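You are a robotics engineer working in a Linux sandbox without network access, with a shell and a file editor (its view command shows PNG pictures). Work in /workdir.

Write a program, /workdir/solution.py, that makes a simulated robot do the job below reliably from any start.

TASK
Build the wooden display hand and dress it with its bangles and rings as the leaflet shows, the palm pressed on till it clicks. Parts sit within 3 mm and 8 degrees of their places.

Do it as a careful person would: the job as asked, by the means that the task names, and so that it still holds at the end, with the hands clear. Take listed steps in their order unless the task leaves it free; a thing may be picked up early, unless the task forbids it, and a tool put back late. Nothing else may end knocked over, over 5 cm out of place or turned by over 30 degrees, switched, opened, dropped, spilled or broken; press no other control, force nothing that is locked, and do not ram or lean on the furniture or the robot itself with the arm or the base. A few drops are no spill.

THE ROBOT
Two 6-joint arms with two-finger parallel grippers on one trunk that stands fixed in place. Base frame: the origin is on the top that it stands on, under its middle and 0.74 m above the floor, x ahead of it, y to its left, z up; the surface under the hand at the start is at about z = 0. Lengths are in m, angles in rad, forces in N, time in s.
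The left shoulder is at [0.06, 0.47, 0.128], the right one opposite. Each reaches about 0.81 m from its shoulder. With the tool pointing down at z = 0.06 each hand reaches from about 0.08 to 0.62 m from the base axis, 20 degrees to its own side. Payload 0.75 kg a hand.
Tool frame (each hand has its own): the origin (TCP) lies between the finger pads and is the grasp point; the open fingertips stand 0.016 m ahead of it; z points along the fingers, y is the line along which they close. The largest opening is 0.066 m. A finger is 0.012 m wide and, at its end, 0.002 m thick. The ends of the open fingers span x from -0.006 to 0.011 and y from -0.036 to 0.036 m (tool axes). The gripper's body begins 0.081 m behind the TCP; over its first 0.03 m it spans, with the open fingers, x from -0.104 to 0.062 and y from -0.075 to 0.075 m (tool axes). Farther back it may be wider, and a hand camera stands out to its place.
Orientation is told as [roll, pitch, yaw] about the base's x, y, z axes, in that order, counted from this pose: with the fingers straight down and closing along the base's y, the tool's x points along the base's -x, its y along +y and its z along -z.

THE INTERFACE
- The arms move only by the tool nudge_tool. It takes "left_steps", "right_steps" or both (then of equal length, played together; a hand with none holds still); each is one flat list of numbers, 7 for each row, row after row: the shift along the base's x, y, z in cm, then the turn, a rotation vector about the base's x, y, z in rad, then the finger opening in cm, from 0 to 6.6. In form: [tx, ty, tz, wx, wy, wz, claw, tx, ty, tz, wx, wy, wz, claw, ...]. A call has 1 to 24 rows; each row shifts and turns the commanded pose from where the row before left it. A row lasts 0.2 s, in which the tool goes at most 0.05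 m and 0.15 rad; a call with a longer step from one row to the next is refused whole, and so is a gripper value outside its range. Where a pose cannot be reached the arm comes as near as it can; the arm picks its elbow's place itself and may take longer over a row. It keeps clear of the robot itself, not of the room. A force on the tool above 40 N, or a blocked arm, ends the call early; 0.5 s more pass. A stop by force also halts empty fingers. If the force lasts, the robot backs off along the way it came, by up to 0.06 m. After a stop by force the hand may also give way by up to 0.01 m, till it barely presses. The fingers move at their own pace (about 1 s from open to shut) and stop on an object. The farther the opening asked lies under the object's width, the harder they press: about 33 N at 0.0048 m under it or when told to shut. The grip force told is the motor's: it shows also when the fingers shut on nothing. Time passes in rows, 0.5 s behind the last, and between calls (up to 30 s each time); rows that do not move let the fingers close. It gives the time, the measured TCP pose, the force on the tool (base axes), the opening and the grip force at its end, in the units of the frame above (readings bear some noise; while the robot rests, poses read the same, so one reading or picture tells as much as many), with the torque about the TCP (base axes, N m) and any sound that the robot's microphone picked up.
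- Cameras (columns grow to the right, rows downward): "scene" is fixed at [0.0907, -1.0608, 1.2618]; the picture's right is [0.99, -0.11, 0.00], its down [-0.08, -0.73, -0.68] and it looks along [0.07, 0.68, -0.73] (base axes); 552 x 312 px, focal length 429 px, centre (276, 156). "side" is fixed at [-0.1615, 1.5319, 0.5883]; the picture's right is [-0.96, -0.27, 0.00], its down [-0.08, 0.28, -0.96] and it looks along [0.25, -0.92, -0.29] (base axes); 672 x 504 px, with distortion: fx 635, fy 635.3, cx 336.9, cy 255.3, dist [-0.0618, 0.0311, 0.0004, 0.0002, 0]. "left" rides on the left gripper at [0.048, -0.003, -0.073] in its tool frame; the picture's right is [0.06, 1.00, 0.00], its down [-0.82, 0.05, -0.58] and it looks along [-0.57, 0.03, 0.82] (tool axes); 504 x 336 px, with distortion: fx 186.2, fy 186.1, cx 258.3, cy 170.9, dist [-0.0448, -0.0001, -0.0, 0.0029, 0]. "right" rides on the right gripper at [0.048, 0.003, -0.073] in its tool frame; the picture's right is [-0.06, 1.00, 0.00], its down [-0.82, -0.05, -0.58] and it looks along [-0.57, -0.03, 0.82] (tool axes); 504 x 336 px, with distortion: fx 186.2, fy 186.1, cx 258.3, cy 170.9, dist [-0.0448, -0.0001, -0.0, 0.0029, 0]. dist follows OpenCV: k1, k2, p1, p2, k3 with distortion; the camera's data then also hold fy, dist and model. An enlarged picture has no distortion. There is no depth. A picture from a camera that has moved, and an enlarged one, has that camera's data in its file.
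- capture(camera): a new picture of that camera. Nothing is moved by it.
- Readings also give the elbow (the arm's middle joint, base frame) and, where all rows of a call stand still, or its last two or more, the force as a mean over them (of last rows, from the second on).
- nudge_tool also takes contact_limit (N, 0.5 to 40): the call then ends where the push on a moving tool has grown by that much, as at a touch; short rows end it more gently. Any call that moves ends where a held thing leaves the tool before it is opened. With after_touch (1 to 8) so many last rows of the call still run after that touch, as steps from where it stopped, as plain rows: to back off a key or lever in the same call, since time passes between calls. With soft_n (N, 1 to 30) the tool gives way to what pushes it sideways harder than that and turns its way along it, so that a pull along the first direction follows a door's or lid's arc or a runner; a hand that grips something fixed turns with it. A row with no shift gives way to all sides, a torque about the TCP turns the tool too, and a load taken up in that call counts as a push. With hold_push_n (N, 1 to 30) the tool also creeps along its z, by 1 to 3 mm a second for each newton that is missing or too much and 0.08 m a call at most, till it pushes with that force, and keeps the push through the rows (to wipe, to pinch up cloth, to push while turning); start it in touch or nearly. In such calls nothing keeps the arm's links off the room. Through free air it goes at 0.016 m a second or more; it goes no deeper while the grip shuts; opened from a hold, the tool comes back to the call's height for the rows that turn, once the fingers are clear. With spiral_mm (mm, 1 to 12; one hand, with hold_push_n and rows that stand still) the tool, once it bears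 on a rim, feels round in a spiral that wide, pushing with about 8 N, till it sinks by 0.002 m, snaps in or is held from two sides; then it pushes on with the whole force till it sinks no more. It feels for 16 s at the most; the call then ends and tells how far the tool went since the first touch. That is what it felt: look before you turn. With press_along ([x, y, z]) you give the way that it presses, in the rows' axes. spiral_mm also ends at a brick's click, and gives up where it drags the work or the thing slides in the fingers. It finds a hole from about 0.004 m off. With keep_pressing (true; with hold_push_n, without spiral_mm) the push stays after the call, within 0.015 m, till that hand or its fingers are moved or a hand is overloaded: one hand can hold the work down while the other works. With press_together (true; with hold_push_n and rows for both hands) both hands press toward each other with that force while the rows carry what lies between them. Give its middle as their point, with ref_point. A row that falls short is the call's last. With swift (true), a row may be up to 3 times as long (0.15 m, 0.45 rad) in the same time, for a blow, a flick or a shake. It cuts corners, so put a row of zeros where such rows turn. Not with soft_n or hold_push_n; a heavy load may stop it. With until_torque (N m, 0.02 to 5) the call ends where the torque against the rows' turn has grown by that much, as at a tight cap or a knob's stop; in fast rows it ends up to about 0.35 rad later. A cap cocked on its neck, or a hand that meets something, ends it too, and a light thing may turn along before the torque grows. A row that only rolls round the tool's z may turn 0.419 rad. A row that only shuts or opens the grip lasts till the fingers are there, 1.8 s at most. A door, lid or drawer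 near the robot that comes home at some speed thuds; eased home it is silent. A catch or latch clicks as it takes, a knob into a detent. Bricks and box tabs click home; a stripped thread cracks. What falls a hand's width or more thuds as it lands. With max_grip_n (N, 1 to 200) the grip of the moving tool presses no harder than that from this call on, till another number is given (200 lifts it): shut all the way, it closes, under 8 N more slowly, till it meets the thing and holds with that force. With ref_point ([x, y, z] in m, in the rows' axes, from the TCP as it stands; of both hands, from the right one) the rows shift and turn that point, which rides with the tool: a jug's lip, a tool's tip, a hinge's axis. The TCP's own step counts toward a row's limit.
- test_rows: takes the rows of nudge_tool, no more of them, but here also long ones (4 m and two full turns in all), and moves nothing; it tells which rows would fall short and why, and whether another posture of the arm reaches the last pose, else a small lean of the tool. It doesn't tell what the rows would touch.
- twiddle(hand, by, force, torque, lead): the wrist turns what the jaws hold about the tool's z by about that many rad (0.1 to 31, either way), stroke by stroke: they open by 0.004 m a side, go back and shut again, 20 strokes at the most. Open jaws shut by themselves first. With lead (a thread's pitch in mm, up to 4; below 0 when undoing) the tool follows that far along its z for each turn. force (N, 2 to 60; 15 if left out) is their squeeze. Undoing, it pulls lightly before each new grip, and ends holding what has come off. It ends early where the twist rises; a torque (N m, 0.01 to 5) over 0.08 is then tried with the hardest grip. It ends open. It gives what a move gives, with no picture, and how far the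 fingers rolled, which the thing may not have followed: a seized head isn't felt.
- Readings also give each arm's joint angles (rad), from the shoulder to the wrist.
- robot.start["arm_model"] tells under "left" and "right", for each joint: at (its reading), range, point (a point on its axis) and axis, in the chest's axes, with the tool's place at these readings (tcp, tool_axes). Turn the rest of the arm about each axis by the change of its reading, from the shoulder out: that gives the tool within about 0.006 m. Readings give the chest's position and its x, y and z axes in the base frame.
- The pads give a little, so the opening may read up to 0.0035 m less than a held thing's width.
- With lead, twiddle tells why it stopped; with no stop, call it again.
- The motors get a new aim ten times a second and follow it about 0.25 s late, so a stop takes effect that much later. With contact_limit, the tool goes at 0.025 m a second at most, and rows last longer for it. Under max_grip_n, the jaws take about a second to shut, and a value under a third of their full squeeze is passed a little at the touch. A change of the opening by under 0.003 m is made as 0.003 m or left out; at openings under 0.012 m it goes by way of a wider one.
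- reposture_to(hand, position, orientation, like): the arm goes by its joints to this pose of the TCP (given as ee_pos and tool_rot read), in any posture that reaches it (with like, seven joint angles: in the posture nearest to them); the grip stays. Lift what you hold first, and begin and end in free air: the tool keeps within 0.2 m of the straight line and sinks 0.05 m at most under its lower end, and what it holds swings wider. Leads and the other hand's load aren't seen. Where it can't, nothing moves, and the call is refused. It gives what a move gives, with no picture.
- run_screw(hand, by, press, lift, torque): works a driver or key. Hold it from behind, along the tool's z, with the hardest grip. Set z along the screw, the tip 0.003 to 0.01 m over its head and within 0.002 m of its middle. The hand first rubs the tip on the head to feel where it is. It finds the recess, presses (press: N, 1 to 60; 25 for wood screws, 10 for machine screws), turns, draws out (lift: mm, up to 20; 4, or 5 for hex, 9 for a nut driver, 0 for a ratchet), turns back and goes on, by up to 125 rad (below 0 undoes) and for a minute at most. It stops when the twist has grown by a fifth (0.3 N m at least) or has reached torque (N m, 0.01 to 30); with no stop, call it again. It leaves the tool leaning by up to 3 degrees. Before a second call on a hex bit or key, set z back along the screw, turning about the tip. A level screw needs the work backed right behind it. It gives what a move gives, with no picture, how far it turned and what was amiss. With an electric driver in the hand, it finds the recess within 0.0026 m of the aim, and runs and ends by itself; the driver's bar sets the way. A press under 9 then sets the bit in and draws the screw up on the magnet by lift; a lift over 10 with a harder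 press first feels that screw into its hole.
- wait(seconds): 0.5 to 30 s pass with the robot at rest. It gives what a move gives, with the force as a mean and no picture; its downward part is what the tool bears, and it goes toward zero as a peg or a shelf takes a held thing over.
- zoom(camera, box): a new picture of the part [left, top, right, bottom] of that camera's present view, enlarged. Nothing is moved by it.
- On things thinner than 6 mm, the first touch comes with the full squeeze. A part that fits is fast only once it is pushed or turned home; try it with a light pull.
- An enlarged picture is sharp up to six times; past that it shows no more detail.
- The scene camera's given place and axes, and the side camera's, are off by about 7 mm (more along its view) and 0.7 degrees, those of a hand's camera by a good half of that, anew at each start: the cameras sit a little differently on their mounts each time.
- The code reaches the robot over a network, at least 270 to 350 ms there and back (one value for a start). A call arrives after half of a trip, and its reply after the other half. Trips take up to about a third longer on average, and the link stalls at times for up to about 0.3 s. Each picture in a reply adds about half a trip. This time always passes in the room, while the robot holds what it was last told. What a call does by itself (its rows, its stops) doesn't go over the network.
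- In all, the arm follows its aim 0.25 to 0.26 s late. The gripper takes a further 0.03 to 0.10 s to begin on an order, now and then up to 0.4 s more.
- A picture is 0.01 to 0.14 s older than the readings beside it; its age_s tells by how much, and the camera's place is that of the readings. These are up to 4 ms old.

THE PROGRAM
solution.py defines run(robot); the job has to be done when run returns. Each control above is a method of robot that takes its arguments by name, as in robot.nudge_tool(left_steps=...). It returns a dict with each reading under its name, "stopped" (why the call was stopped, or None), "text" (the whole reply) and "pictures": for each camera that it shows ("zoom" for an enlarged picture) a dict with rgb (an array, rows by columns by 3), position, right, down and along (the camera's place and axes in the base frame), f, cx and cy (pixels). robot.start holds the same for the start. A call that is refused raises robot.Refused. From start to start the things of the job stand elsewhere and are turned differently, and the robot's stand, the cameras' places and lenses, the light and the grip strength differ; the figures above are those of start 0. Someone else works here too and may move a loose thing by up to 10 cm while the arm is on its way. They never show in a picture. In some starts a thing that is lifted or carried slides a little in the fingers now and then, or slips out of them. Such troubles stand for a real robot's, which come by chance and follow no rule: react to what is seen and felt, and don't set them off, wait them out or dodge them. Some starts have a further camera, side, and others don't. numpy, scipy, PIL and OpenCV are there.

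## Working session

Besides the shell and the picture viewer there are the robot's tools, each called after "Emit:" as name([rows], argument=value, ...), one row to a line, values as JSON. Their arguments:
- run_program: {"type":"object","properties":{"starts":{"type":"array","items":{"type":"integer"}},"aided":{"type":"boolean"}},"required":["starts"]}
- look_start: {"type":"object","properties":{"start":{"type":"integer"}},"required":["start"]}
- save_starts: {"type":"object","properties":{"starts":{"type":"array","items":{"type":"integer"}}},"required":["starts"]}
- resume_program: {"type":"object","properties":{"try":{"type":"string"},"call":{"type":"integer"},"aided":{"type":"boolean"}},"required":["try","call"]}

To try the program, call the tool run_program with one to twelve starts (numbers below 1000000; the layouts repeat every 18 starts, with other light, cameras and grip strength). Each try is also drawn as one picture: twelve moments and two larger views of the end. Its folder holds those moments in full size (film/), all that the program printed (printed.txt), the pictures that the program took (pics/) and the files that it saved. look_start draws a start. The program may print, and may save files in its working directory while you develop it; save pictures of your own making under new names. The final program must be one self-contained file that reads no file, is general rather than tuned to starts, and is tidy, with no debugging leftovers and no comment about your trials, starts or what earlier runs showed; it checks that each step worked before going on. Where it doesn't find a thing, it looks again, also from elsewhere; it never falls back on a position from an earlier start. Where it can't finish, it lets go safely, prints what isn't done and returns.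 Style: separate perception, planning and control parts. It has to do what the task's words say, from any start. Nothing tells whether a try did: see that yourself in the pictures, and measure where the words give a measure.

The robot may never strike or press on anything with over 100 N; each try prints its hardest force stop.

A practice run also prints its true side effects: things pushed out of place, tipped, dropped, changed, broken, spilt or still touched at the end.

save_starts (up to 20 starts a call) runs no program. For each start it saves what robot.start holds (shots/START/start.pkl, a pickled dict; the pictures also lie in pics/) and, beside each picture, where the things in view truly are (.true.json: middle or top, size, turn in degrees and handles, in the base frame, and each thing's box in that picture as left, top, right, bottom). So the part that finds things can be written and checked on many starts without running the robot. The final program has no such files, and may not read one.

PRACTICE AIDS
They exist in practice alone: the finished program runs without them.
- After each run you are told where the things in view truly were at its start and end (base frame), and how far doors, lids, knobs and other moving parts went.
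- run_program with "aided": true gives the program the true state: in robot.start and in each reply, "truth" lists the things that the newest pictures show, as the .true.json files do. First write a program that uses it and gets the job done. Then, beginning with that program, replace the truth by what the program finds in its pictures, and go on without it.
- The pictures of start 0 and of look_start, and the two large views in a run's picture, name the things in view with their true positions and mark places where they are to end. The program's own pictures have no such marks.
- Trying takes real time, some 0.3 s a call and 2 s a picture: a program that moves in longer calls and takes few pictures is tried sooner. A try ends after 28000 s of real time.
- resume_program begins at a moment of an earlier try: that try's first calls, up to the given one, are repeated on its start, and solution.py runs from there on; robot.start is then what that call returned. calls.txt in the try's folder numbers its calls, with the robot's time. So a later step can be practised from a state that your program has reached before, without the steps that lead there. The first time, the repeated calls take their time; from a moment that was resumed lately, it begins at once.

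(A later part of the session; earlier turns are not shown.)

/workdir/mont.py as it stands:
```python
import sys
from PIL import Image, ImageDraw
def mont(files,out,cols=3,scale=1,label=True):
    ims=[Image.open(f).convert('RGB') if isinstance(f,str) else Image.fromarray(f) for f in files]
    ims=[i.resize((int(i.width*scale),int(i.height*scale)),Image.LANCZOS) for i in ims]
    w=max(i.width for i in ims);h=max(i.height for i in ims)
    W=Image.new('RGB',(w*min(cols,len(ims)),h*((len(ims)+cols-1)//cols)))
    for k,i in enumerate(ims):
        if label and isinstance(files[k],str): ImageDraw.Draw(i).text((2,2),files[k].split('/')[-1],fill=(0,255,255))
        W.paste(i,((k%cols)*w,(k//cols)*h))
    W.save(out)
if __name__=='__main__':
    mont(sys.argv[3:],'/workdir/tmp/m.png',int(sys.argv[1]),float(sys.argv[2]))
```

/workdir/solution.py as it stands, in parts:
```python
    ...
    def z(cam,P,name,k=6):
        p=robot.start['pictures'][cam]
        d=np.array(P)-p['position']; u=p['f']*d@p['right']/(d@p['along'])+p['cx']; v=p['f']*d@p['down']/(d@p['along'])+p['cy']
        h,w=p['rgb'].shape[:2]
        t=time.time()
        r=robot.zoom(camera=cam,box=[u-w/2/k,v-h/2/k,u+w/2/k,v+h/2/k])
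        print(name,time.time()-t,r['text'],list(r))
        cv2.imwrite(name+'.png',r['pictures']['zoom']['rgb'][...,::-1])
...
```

View /workdir/tmp/m.png

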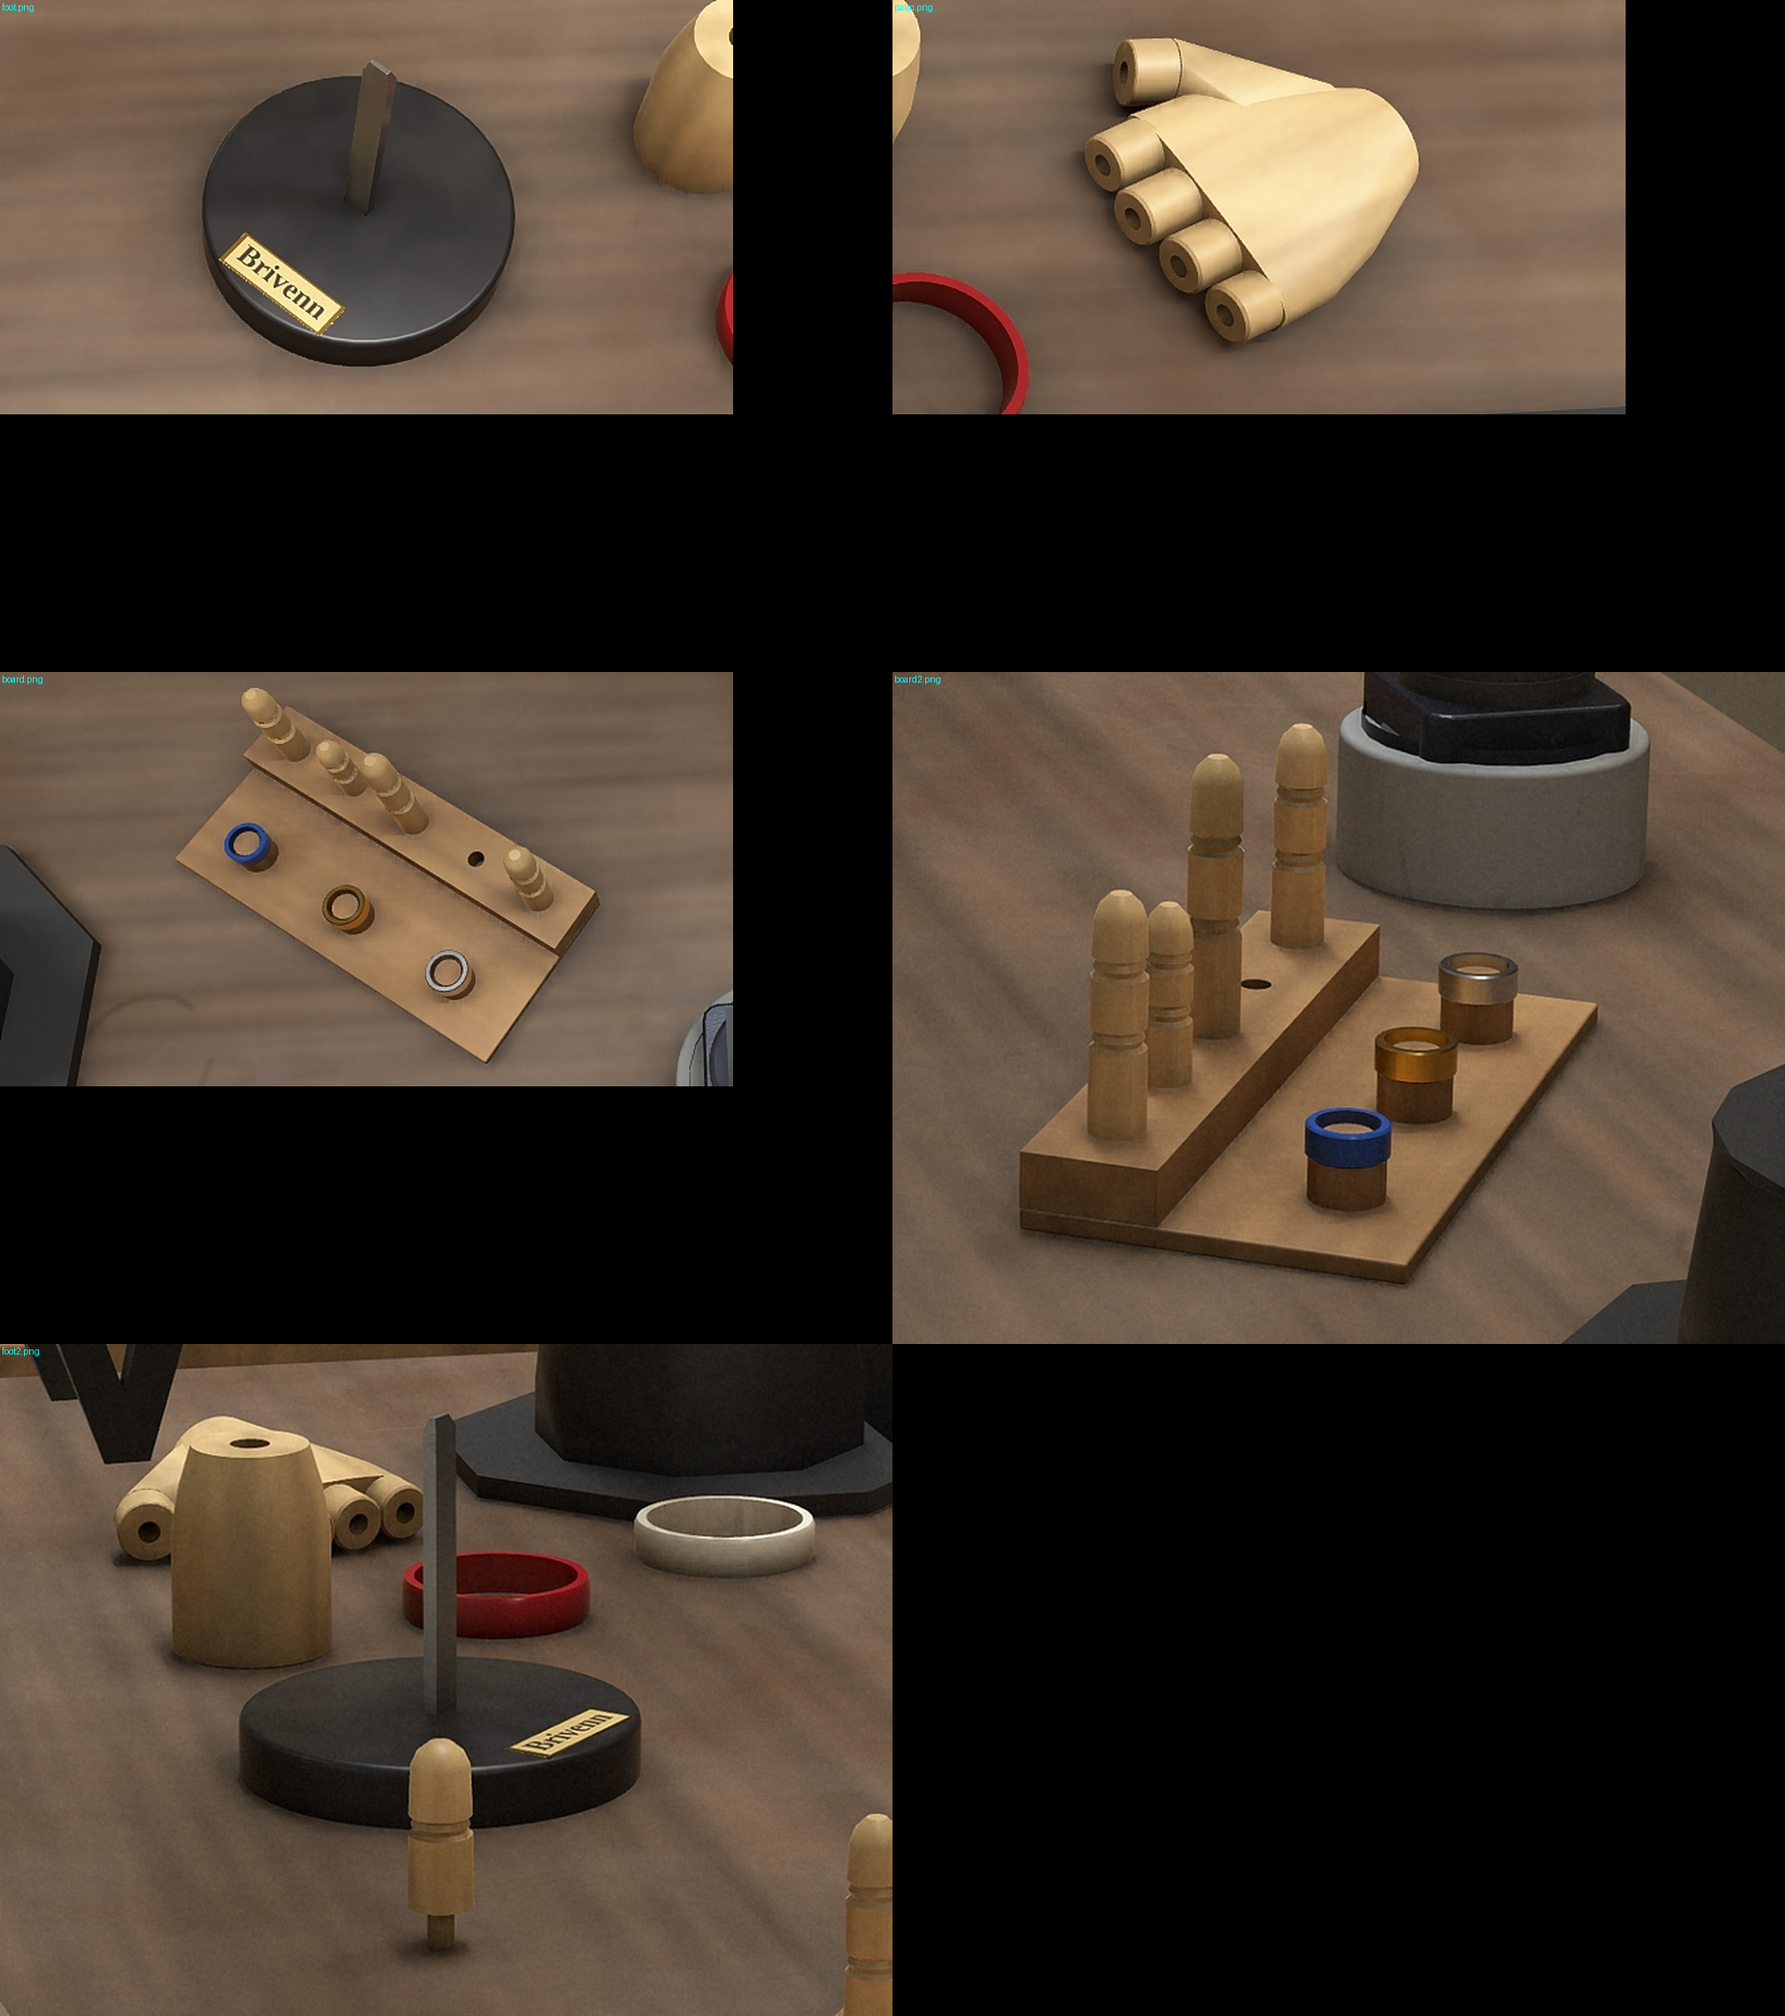

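```bash
cd /workdir; mkdir -p src exp
cat > src/10_geometry.py <<'E'
import cv2
import numpy as np
from scipy.spatial import ConvexHull
from scipy.spatial.transform import Rotation

# ======================================================================================
# Geometry
# ======================================================================================

MM = 1e-3
DEG = np.pi / 180
UP = np.array([0.0, 0.0, 1.0])


def unit(v):
    v = np.asarray(v, float)
    return v / np.maximum(np.linalg.norm(v, axis=-1, keepdims=True), 1e-12)


def norm(v):
    return np.linalg.norm(v, axis=-1)


def wrap(angle):
    return (angle + np.pi) % (2 * np.pi) - np.pi


def heading(v):
    return np.arctan2(v[1], v[0])


def angle_between(a, b):
    return np.arccos(np.clip(unit(a) @ unit(b), -1, 1))


def rot(vector):
    """Rotation matrix of a rotation vector."""
    return cv2.Rodrigues(np.asarray(vector, float))[0]


def rotvec(matrix):
    return Rotation.from_matrix(matrix[:3, :3]).as_rotvec()


def rx(a):
    return rot([a, 0, 0])


def ry(a):
    return rot([0, a, 0])


def rz(a):
    return rot([0, 0, a])


def swing(a, b):
    """The least rotation that takes direction a to direction b."""
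    return rot(unit(np.cross(a, b)) * angle_between(a, b))


def pose(position=(0, 0, 0), rotation=None):
    T = np.eye(4)
    T[:3, 3] = position
    if rotation is not None:
        T[:3, :3] = rotation
    return T


def inverse(T):
    return pose(-T[:3, :3].T @ T[:3, 3], T[:3, :3].T)


def apply(T, points):
    return np.asarray(points, float) @ T[:3, :3].T + T[:3, 3]


def shifted(T, shift):
    return pose(T[:3, 3] + shift, T[:3, :3])


def twist_pose(twist):
    """Pose of a six-vector: shift, then rotation vector."""
    return pose(twist[:3], rot(twist[3:]))


def pose_twist(T):
    return np.r_[T[:3, 3], rotvec(T)]


def step_between(A, B):
    """Shift and turn, in base axes, that lead from pose A to pose B."""
    return np.r_[B[:3, 3] - A[:3, 3], rotvec(B[:3, :3] @ A[:3, :3].T)]


def stepped(T, step):
    return pose(T[:3, 3] + step[:3], rot(step[3:]) @ T[:3, :3])


def tool_axes(azimuth, tilt, roll=0.0):
    """Tool that points toward azimuth, raised by tilt from straight down."""
    return rz(azimuth) @ ry(np.pi - tilt) @ rz(roll)


E
cat > src/20_kinematics.py <<'E'
# ======================================================================================
# Kinematics
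# ======================================================================================


class Kinematics:
    """One arm: waist, shoulder, elbow, forearm roll, wrist bend, tool roll."""

    def __init__(self, model, chest):
        used = [0, 1, 3, 4, 5, 6]
        points = np.array(model["point"])[used]
        mirror = np.sign(model["axis"][0][2])
        self.used = used
        self.sign = np.array([mirror, 1, 1, mirror, 1, mirror])
        self.shoulder = points[1] + chest
        upper = points[2] - points[1]
        at = np.array(model["at"])[used] * self.sign
        self.upper = norm(upper)
        self.fore = norm(points[4] - points[2])
        self.hand = norm(np.array(model["tcp"]) - points[4])
        self.crank = np.arctan2(upper @ rz(at[0])[:, 0], upper[2]) - at[1]
        self.low, self.high = np.array(model["range"])[used].T + np.array([[0.06], [-0.06]])
        self.low[2] = self.crank + 0.25
        self.low[4] = 0.2

    def chain(self, q):
        """Tool pose, a point on each joint's axis, and the axes."""
        waist = rz(q[0])
        elbow = self.shoulder + waist @ ry(q[1] + self.crank)[:, 2] * self.upper
        forearm = waist @ ry(q[1] + q[2]) @ rz(q[3])
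        wrist = elbow + forearm[:, 2] * self.fore
        tool = forearm @ ry(q[4]) @ rz(q[5])
        points = np.array([self.shoulder, self.shoulder, elbow, wrist, wrist, wrist])
        axes = np.array([UP, waist[:, 1], waist[:, 1], forearm[:, 2], forearm[:, 1], tool[:, 2]])
        return pose(wrist + tool[:, 2] * self.hand, tool), points, axes

    def forward(self, q):
        return self.chain(q)[0]

    def jacobian(self, q):
        T, points, axes = self.chain(q)
        return np.hstack([np.cross(axes, T[:3, 3] - points), axes]).T

    def solve(self, T):
        """Joint angles for a tool pose, whatever the joints' ranges."""
        reach = T[:3, 3] - T[:3, 2] * self.hand - self.shoulder
        a, b, d = self.upper, self.fore, norm(reach)
        bend = np.arccos(np.clip((d * d - a * a - b * b) / (2 * a * b), -1, 1))
        lean = np.arctan2(norm(reach[:2]), reach[2]) - np.arctan2(b * np.sin(bend), a + b * np.cos(bend))
        waist = heading(reach)
        W = (rz(waist) @ ry(lean + bend)).T @ T[:3, :3]
        return np.array([waist, lean - self.crank, bend + self.crank, np.arctan2(W[1, 2], W[0, 2]),
                         np.arccos(np.clip(W[2, 2], -1, 1)), np.arctan2(W[2, 1], -W[2, 0])])

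    def margin(self, q):
        """How far the joints are inside their ranges."""
        return min((q - self.low).min(), (self.high - q).min())


E
cat > build.sh <<'E'
#!/bin/bash
cd /workdir; cat src/*.py $@ > solution.py; python3 -c "import ast;ast.parse(open('/workdir/solution.py').read())"
E
chmod +x build.sh
cat > exp/simple.py <<'E'
import pickle, time
class SArm:
    def __init__(s,robot,side,log):
        s.robot,s.side,s.log=robot,side,log
        s.kin=Kinematics(robot.start['arm_model'][side],np.array([0,0,0.128]))
        s.r=robot.start; s.claw=6.6
        s.cmd=pose(s.read()[:3,3]+[0,0,0.005],tool_axes(0,0))
    def read(s):
        return pose(s.r[s.side+'_ee_pos'],Rotation.from_euler('xyz',s.r[s.side+'_tool_rot']).as_matrix()@ry(np.pi))
    def play(s,poses,**k):
        for i in range(0,len(poses),24):
            rows=[]
            for T in poses[i:i+24]:
                d=step_between(s.cmd,T); s.cmd=T
                rows+=[*(d[:3]*100),*d[3:],s.claw]
            s.r=s.robot.nudge_tool(**{s.side+'_steps':[float(x) for x in rows]},**k)
            s.log.append(dict(kind='move',side=s.side,cmd=s.cmd.copy(),r={a:b for a,b in s.r.items() if a!='pictures'}))
            if s.r['stopped']: print('STOP',s.r['text']); break
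    def joint(s,T):
        a,b=s.kin.solve(s.cmd),s.kin.solve(T)
        out=[];last=s.cmd
        for t in np.linspace(0,1,200)[1:]:
            P=s.kin.forward(a+(b-a)*t); d=step_between(last,P)
            if norm(d[:3])>0.035 or norm(d[3:])>0.12 or t==1: out.append(P);last=P
        s.play(out)
    def line(s,T,v=0.02,**k):
        d=step_between(s.cmd,T); n=int(max(norm(d[:3])/v,norm(d[3:])/0.1))+1
        s.play([stepped(s.cmd,d*(i+1)/n) for i in range(n)],**k)
    def grip(s,c,**k):
        s.claw=c; s.play([s.cmd],**k)
    def snap(s,box=None,cam=None):
        cam=cam or s.side
        r=s.robot.zoom(camera=cam,box=[float(x) for x in box]) if box is not None else s.robot.capture(camera=cam)
        p=r['pictures']['zoom' if box is not None else cam]
        s.log.append(dict(kind='pic',cam=cam,side=s.side,pic=p,T=s.read(),cmd=s.cmd.copy(),r={a:b for a,b in s.r.items() if a!='pictures'},truth=r.get('truth'),zoom=box is not None))
        return p
    def zoom_at(s,p,P,k,cam=None):
        d=np.array(P)-p['position']; u=p['f']*d@p['right']/(d@p['along'])+p['cx']; v=p['f']*d@p['down']/(d@p['along'])+p['cy']
        h,w=p['rgb'].shape[:2]
        u=np.clip(u,w/2/k,w-w/2/k);v=np.clip(v,h/2/k,h-h/2/k)
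        return s.snap([u-w/2/k,v-h/2/k,u+w/2/k,v+h/2/k],cam)
def view_pose(P,az,tilt,roll,d,off=15*DEG):
    R=tool_axes(az,tilt,roll)
    return pose(np.array(P)-R@(np.array([0.048,0,-0.073])+d*np.array([-np.sin(off),0,np.cos(off)])),R)
def find(robot,name):
    return [t for t in robot.start['truth'] if t['name']==name]
E
cat > exp/e1.py <<'E'
def run(robot):
    log=[dict(kind='start',start=robot.start)]
    L,R=SArm(robot,'left',log),SArm(robot,'right',log)
    rng=np.random.default_rng(0)
    try:
        sp=robot.start['pictures']['side']
        L.zoom_at(sp,L.read()[:3,3]+[0,0,0.09],2.6,'side')
        L.snap(); L.snap([132,50,384,218])
        for c in (3.0,0.0):
            L.grip(c); L.snap([132,50,384,218])
        L.grip(6.6)
        L.line(shifted(L.cmd,[-0.1,0,0.03]))
        L.joint(pose(L.cmd[:3,3],tool_axes(np.pi/2,0)))
        L.zoom_at(sp,L.read()[:3,3]+[0,0,0.09],2.6,'side')
        L.grip(1.6); L.zoom_at(sp,L.read()[:3,3]+[0,0,0.04],5,'side'); L.grip(6.6)
        L.joint(pose([0.3,0.55,0.3],tool_axes(0,0)))
        for A,targets in ((R,['wooden palm']*14+['display foot']*10),(L,['peg board']*12+['display foot']*8)):
            Q=[]
            for name in targets:
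                P=np.array(find(robot,name)[0]['centre'])
                while True:
                    T=view_pose(P,rng.uniform(-np.pi,np.pi),rng.uniform(-55,45)*DEG,rng.uniform(-.3,.3),rng.uniform(0.22,0.36))
                    q=A.kin.solve(T)
                    pts=apply(T,[[0,0,0.016],[-0.12,0,-0.1],[0.06,0.07,-0.08],[0.06,-0.07,-0.08],[0,0,-0.2]])
                    if A.kin.margin(q)>0.1 and pts[:,2].min()>0.15 and pts[:,0].max()<0.46 and pts[:,0].min()>0.1 and norm(pts[:,:2]-A.kin.shoulder[:2]).min()>0.15 and abs(q[3])<1.6: break
                Q.append((name,P,T,q))
            q0=A.kin.solve(A.cmd)
            while Q:
                i=int(np.argmin([abs(x[3]-q0).max() for x in Q])); name,P,T,q0=Q.pop(i)
                A.joint(T); A.play([A.cmd]*3)
                p=A.snap(); A.zoom_at(p,P,2.2 if name=='peg board' else 3)
            A.joint(pose([0.3,0.55*np.sign(A.kin.shoulder[1]),0.3],tool_axes(0,0)))
    finally:
        pickle.dump(log,open('log.pkl','wb'))
E
./build.sh exp/simple.py exp/e1.py
```

```text
(no output)
```

Emit:
run_program(starts=[8,16], aided=true)

```text
start 8: the program ran to its end; ended at 229 s after 194 calls; force stops 0; side effects: none; picture: runs/005_start8/film.png
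truly, at the start (base frame, m): display foot middle [0.272, -0.022, 0.06], turned 114.0 degrees; wooden wrist middle [0.139, -0.184, 0.038], turned 77.0 degrees; resin bangle middle [0.231, -0.367, 0.008], turned -142.0 degrees; resin bangle middle [0.368, -0.48, 0.008], turned -122.0 degrees; resin bangle middle [0.49, -0.232, 0.008], turned -73.0 degrees; wooden thumb middle [0.407, 0.013, 0.032], turned -65.0 degrees; medium wooden finger middle [0.262, 0.271, 0.049], turned -110.0 degrees; long wooden finger middle [0.233, 0.19, 0.056], turned -110.0 degrees; medium wooden finger middle [0.205, 0.109, 0.049], turned -110.0 degrees; short wooden finger middle [0.248, 0.231, 0.041], turned -110.0 degrees; band ring middle [0.178, 0.21, 0.023], turned -110.0 degrees; band ring middle [0.154, 0.144, 0.023], turned -110.0 degrees; band ring middle [0.201, 0.276, 0.023], turned -110.0 degrees; wooden palm middle [0.341, -0.218, 0.015], turned -160.0 degrees; peg board middle [0.202, 0.202, 0.012], turned -110.0 degrees; leaflet middle [0.57, 0.189, 0.133], turned -88.0 degrees
truly, at the end (base frame, m): display foot middle [0.272, -0.022, 0.06], turned 114.0 degrees; wooden wrist middle [0.139, -0.184, 0.038], turned 77.0 degrees; resin bangle middle [0.231, -0.367, 0.008], turned -142.0 degrees; resin bangle middle [0.368, -0.48, 0.008], turned -122.0 degrees; resin bangle middle [0.49, -0.232, 0.008], turned -73.0 degrees; wooden thumb middle [0.407, 0.013, 0.032], turned -65.0 degrees; medium wooden finger middle [0.262, 0.271, 0.049], turned -110.0 degrees; long wooden finger middle [0.233, 0.19, 0.056], turned -110.0 degrees; medium wooden finger middle [0.205, 0.109, 0.049], turned -110.0 degrees; short wooden finger middle [0.248, 0.231, 0.041], turned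 -110.0 degrees; band ring middle [0.178, 0.21, 0.023], turned -110.0 degrees; band ring middle [0.154, 0.144, 0.023], turned -110.0 degrees; band ring middle [0.201, 0.276, 0.023], turned -110.0 degrees; wooden palm middle [0.341, -0.218, 0.015], turned -160.0 degrees; necklace case middle [0.61, -0.49, 0.053], turned -87.0 degrees; necklace case middle [0.61, -0.49, 0.018], turned -94.0 degrees

start 16: the program ran to its end; ended at 228 s after 193 calls; force stops 0; side effects: none; picture: runs/005_start16/film.png
truly, at the start (base frame, m): display foot middle [0.396, -0.05, 0.06], turned 14.0 degrees; wooden wrist middle [0.229, -0.391, 0.038], turned 34.0 degrees; resin bangle middle [0.127, -0.149, 0.008], turned 13.0 degrees; resin bangle middle [0.26, -0.282, 0.008], turned -103.0 degrees; resin bangle middle [0.373, -0.362, 0.008], turned -13.0 degrees; wooden thumb middle [0.254, 0.032, 0.032], turned -155.0 degrees; medium wooden finger middle [0.196, 0.315, 0.049], turned -65.0 degrees; long wooden finger middle [0.233, 0.237, 0.056], turned -65.0 degrees; medium wooden finger middle [0.27, 0.16, 0.049], turned -65.0 degrees; short wooden finger middle [0.215, 0.276, 0.041], turned -65.0 degrees; band ring middle [0.18, 0.212, 0.023], turned -65.0 degrees; band ring middle [0.21, 0.149, 0.023], turned -65.0 degrees; band ring middle [0.15, 0.276, 0.023], turned -65.0 degrees; wooden palm middle [0.42, -0.205, 0.015], turned 170.0 degrees; peg board middle [0.203, 0.223, 0.012], turned -65.0 degrees; leaflet middle [0.602, 0.322, 0.133], turned -95.0 degrees
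truly, at the end (base frame, m): display foot middle [0.396, -0.05, 0.06], turned 14.0 degrees; wooden wrist middle [0.229, -0.391, 0.038], turned 34.0 degrees; resin bangle middle [0.127, -0.149, 0.008], turned 13.0 degrees; resin bangle middle [0.26, -0.282, 0.008], turned -103.0 degrees; resin bangle middle [0.373, -0.362, 0.008], turned -13.0 degrees; wooden thumb middle [0.254, 0.032, 0.032], turned -155.0 degrees; medium wooden finger middle [0.196, 0.315, 0.049], turned -65.0 degrees; long wooden finger middle [0.233, 0.237, 0.056], turned -65.0 degrees; medium wooden finger middle [0.27, 0.16, 0.049], turned -65.0 degrees; short wooden finger middle [0.215, 0.276, 0.041], turned -65.0 degrees; band ring middle [0.18, 0.212, 0.023], turned -65.0 degrees; band ring middle [0.21, 0.149, 0.023], turned -65.0 degrees; band ring middle [0.15, 0.276, 0.023], turned -65.0 degrees; wooden palm middle [0.42, -0.205, 0.015], turned 170.0 degrees; leaflet middle [0.602, 0.322, 0.133], turned -95.0 degrees; centre key block middle [0.215, 0.9, 0.059], turned -84.0 degrees
```

```bash
cd /workdir; ls runs; ls -la runs/005*/ | head -20; df -h /workdir | tail -1
```

```text
002_start15
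003_start10
004_start10
005_start16
005_start8
runs/005_start16/:
total 53112
drwxr-xr-x 4 agent agent     4096 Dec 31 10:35 .
drwxr-xr-x 7 agent agent     4096 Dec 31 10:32 ..
-rw-r--r-- 1 agent agent     3796 Jan  1  1970 calls.txt
drwxr-xr-x 2 agent agent     4096 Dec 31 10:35 film
-rw-r--r-- 1 agent agent  1510143 Jan  1  1970 film.png
-rw-r--r-- 1 agent agent 52834303 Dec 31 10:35 log.pkl
drwxr-xr-x 2 agent agent    12288 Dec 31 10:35 pics
-rw-r--r-- 1 agent agent        0 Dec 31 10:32 printed.txt
-rw-r--r-- 1 agent agent     9221 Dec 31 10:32 solution.py

runs/005_start8/:
total 53084
drwxr-xr-x 4 agent agent     4096 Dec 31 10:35 .
drwxr-xr-x 7 agent agent     4096 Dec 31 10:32 ..
-rw-r--r-- 1 agent agent     3825 Jan  1  1970 calls.txt
drwxr-xr-x 2 agent agent     4096 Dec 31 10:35 film
-rw-r--r-- 1 agent agent  1474930 Jan  1  1970 film.png
-rw-r--r-- 1 agent agent 52836742 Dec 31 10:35 log.pkl
/dev/vda        252G  1.6G   80G   2% /
```

```bash
cd /workdir; cat > dev.py <<'E'
import glob,pickle,sys,time
for _f in sorted(glob.glob('/workdir/src/*.py')): exec(compile(open(_f).read(),_f,'exec'))
from mont import mont
np.set_printoptions(precision=3,suppress=True,linewidth=170)
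def show(ims,cols=3,scale=1): mont(list(ims),'/workdir/tmp/m.png',cols,scale)
def load(run): return pickle.load(open(f'/workdir/runs/{run}/log.pkl','rb'))
E
python3 - <<'E'
from dev import *
log=load('005_start16')
P=[e for e in log if e['kind']=='pic']
print(len(P))
show([e['pic']['rgb'] for e in [P[i] for i in (0,5,6,2,3,4)]],3,0.8)
for i in (1,2): print({k:v for k,v in P[i]['pic'].items() if k!='rgb'})
E
```

```text
95
{'position': array([0.236, 0.211, 0.392]), 'right': array([-0.061,  0.998,  0.01 ]), 'down': array([0.82 , 0.044, 0.57 ]), 'along': array([ 0.569,  0.043, -0.821]), 'f': 186.2, 'cx': 258.3, 'cy': 170.9, 'fy': 186.1, 'dist': array([-0.045, -0.   , -0.   ,  0.003,  0.   ]), 'model': 'radial', 'age_s': 0.1}
{'position': array([0.236, 0.211, 0.392]), 'right': array([-0.061,  0.998,  0.01 ]), 'down': array([0.82 , 0.044, 0.57 ]), 'along': array([ 0.569,  0.043, -0.821]), 'f': 351.8, 'cx': 254.8, 'cy': 240.0, 'age_s': 0.079}
```

View /workdir/tmp/m.png

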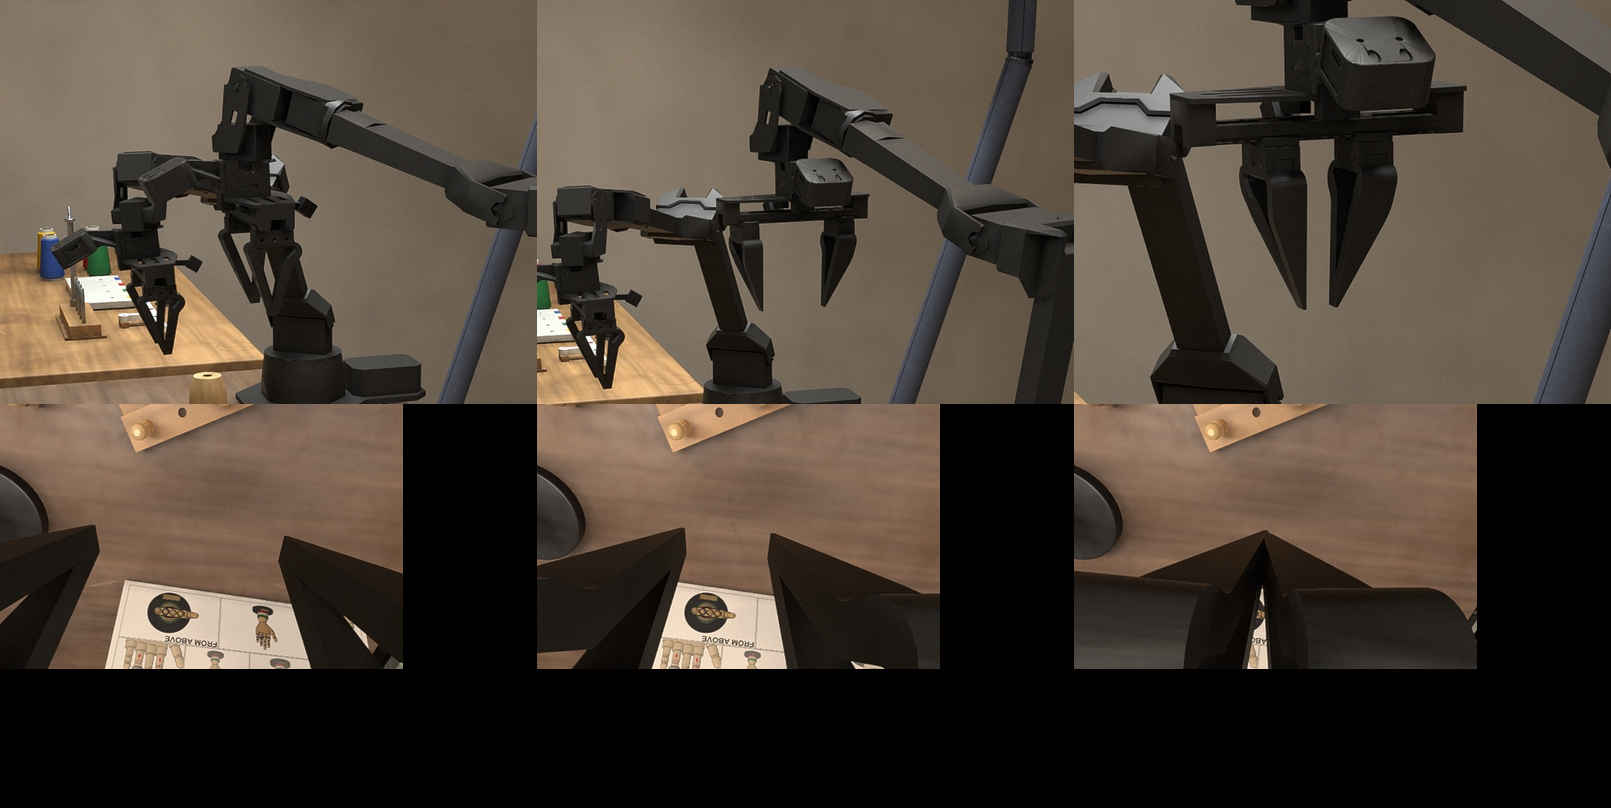

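```bash
cd /workdir
python3 - <<'E'
from dev import *
log=load('005_start16')
P=[e for e in log if e['kind']=='pic']
show([e['pic']['rgb'] for e in P[8:36:2]][:12],4,0.8)
E
```

```text
(no output)
```

View /workdir/tmp/m.png

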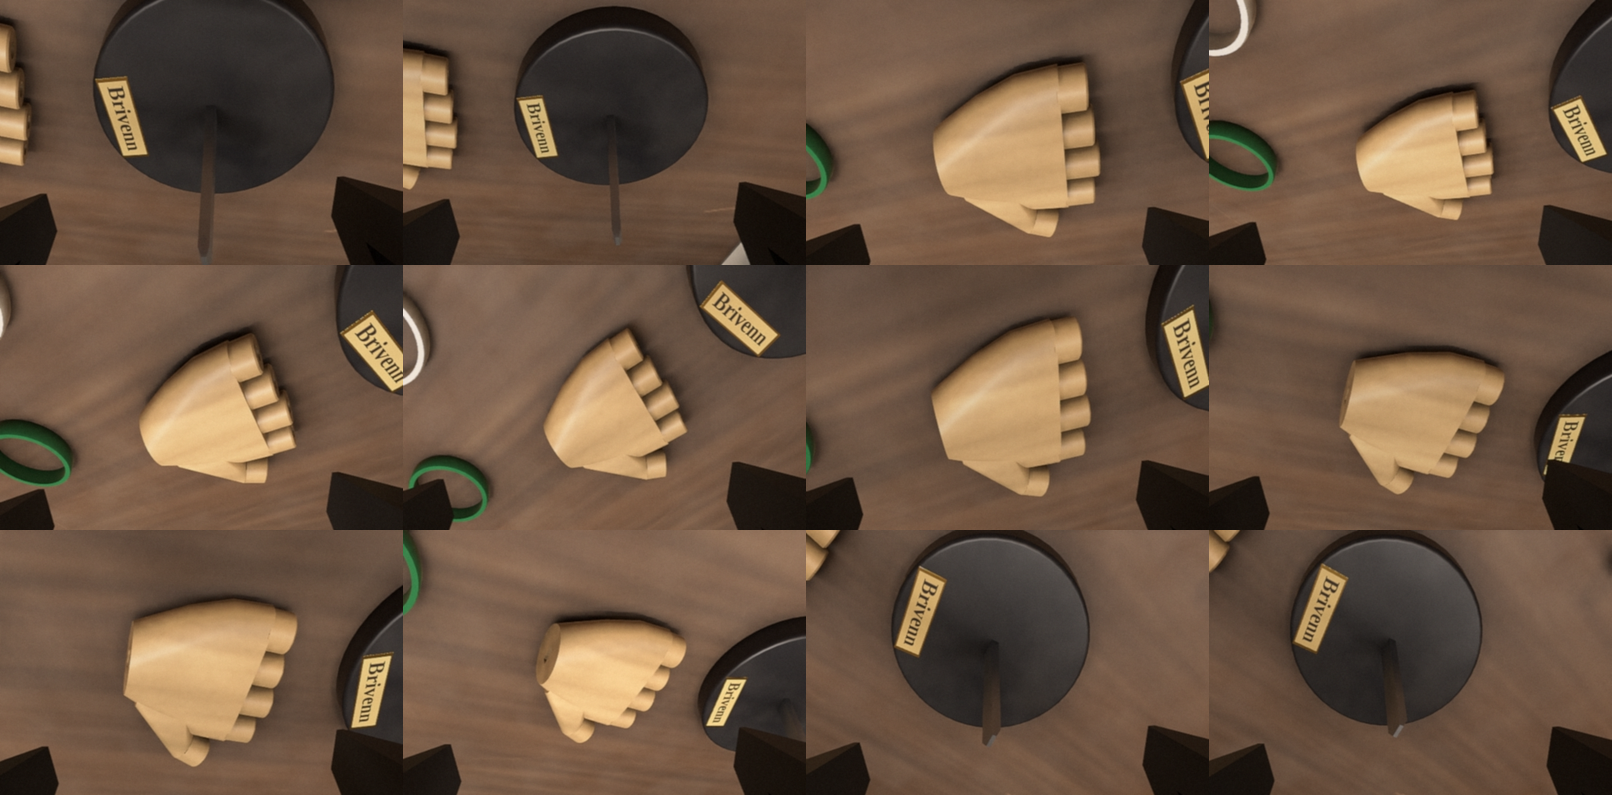

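```bash
cd /workdir; cat >> dev.py <<'E'
import json
def loadpic(path):
    p=json.load(open(path+'.json')); p={k:(np.array(v) if isinstance(v,list) else v) for k,v in p.items()}
    p['rgb']=cv2.imread(path+'.png')[...,::-1].copy(); return p
def proj(p,P):
    d=np.asarray(P)-p['position']; z=d@p['along']
    return np.stack([p['f']*(d@p['right'])/z+p['cx'],p['f']*(d@p['down'])/z+p['cy']],-1)
def rectify(p,O,U,V,ur,vr,s=8,grid=5,gain=1.0,pf=None):
    u=np.arange(ur[0]*s,ur[1]*s)/s; v=np.arange(vr[1]*s,vr[0]*s,-1)/s
    P=np.array(O)+u[None,:,None]*MM*np.array(U)+v[:,None,None]*MM*np.array(V)
    m=(pf(P) if pf else proj(p,P)).astype(np.float32)
    im=np.clip(cv2.remap(p['rgb'],m[...,0],m[...,1],cv2.INTER_CUBIC)*gain,0,255).astype(np.uint8)
    for a in range(int(np.ceil(ur[0]/grid))*grid,ur[1],grid):
        for b in range(int(np.ceil(vr[0]/grid))*grid,vr[1],grid):
            cv2.circle(im,(int((a-ur[0])*s),int((vr[1]-b)*s)),1,(0,0,255) if a%10 or b%10 else (0,255,255),-1)
            if a==0 and b%10==0: cv2.putText(im,str(b),(0,int((vr[1]-b)*s)+4),0,0.4,(0,255,0))
            if b==0 and a%10==0: cv2.putText(im,str(a),(int((a-ur[0])*s)-6,im.shape[0]-3),0,0.4,(0,255,0))
    return im
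E
python3 - <<'E'
from dev import *
a=loadpic('runs/004_start10/pics/004_zoom'); b=loadpic('runs/004_start10/pics/005_zoom')
k=2016/1810/1.5
def at(p,px,z,near):
    r=p['right']*(px[0]-p['cx'])/p['f']+p['down']*(px[1]-p['cy'])/p['f']+p['along']
    P=p['position']+r*((np.array([*near,z])-p['position'])@p['along'])
    return P-[0,0,z], unit(np.cross(r,UP))
ims=[]
for p,px,z,near,ur,vr in [(a,(1136-905,905-681),.088,(.207,.265),(-12,12),(-5,125)),(a,(1185-905,916-681),.072,(.182,.229),(-12,12),(-5,125)),(a,(1234-905,767-681),.102,(.157,.194),(-12,12),(-5,125)),(a,(1367-905,1136-681),.027,(.149,.285),(-15,15),(-5,125)),(b,(447,1765-1363),.063,(.287,.093),(-14,14),(-5,125)),(b,(253,1463-1363),.075,(.286,-.235),(-32,32),(-5,125)),(b,(446,1436-1363),.119,(.251,-.08),(-12,20),(-5,125))]:
    O,U=at(p,np.array(px)*k,z,near)
    ims.append(rectify(p,O,U,UP,ur,vr,7,gain=1.3))
show([np.hstack(ims)]); print(a['along'],b['along'],a['position'])
E
```

```text
[-0.229 -0.948 -0.222] [-0.229 -0.948 -0.222] [0.581 1.476 0.499]
```

View /workdir/tmp/m.png

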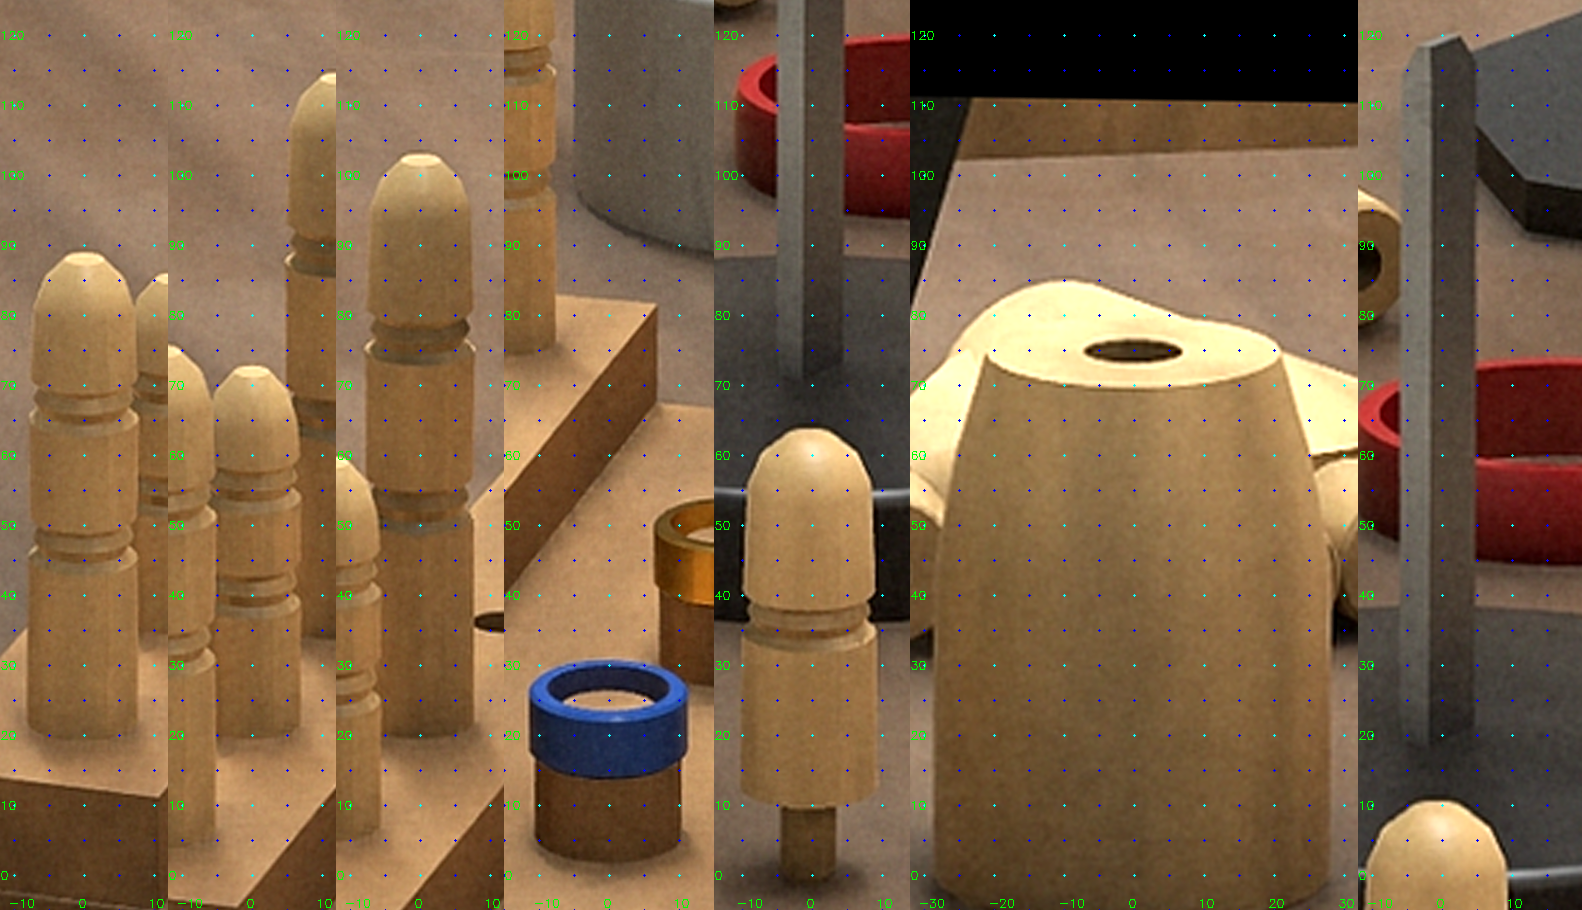

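```bash
cd /workdir
python3 - <<'E'
from dev import *
out=[]
for run in ('005_start16','005_start8'):
    log=load(run); t=[t for t in log[0]['start']['truth'] if t['name']=='wooden palm'][0]
    R=rz(t['yaw']*DEG)@rx(95*DEG); C=np.array(t['centre'])
    P=[e for e in log if e['kind']=='pic' and e['zoom'] and e['cam']=='right']
    for e in P:
        p=e['pic']; uv=proj(p,C)
        if norm(uv-[252,168])<80:
            v=R.T@unit(p['position']-C); out.append((v,p,R,C)); print(len(out)-1,v,norm(p['position']-C).round(2))
ims=[]
for d in ([0,1,0],[0,0.3,1],[0,0.3,-1],[1,0.2,0],[-1,0.2,0]):
    v,p,R,C=max(out,key=lambda o:o[0]@unit(d)); print(v)
    U=unit(np.cross(UP,v)) if abs(v[2])<0.9 else np.array([-1,0,0]); V=np.cross(v,U)
    ims.append(rectify(p,C,R@U,R@V,(-75,75),(-65,65),7 if not ims else 3.5,grid=5 if not ims else 10))
show([np.hstack([ims[0],np.vstack(ims[1:3])])]); cv2.imwrite('tmp/b.png',np.hstack(ims[3:])[...,::-1])
E
```

```text
0 [0.649 0.754 0.103] 0.27
1 [0.73  0.658 0.183] 0.33
2 [0.679 0.685 0.263] 0.31
3 [0.513 0.84  0.176] 0.34
4 [ 0.576  0.81  -0.106] 0.28
5 [ 0.599  0.76  -0.252] 0.3
6 [ 0.545  0.809 -0.222] 0.28
7 [ 0.559  0.702 -0.441] 0.33
8 [0.465 0.86  0.213] 0.32
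9 [0.177 0.972 0.152] 0.3
10 [ 0.429  0.863 -0.266] 0.31
11 [ 0.089  0.994 -0.064] 0.28
12 [ 0.335  0.505 -0.795] 0.33
13 [ 0.142  0.865 -0.481] 0.28
14 [-0.001  0.999 -0.033] 0.35
15 [-0.086  0.996 -0.024] 0.29
16 [-0.077  0.984  0.163] 0.34
17 [0.02  0.927 0.375] 0.35
18 [0.312 0.866 0.391] 0.35
19 [0.41  0.718 0.562] 0.31
20 [0.484 0.764 0.426] 0.27
21 [ 0.318  0.948 -0.01 ] 0.24
22 [ 0.003  0.927 -0.374] 0.25
23 [ 0.32   0.874 -0.366] 0.27
24 [ 0.063  0.966 -0.25 ] 0.33
25 [ 0.046  0.885 -0.464] 0.27
26 [-0.024  0.93  -0.367] 0.28
27 [-0.102  0.945 -0.312] 0.28
[-0.001  0.999 -0.033]
[0.41  0.718 0.562]
[ 0.335  0.505 -0.795]
[0.73  0.658 0.183]
[-0.102  0.945 -0.312]
```

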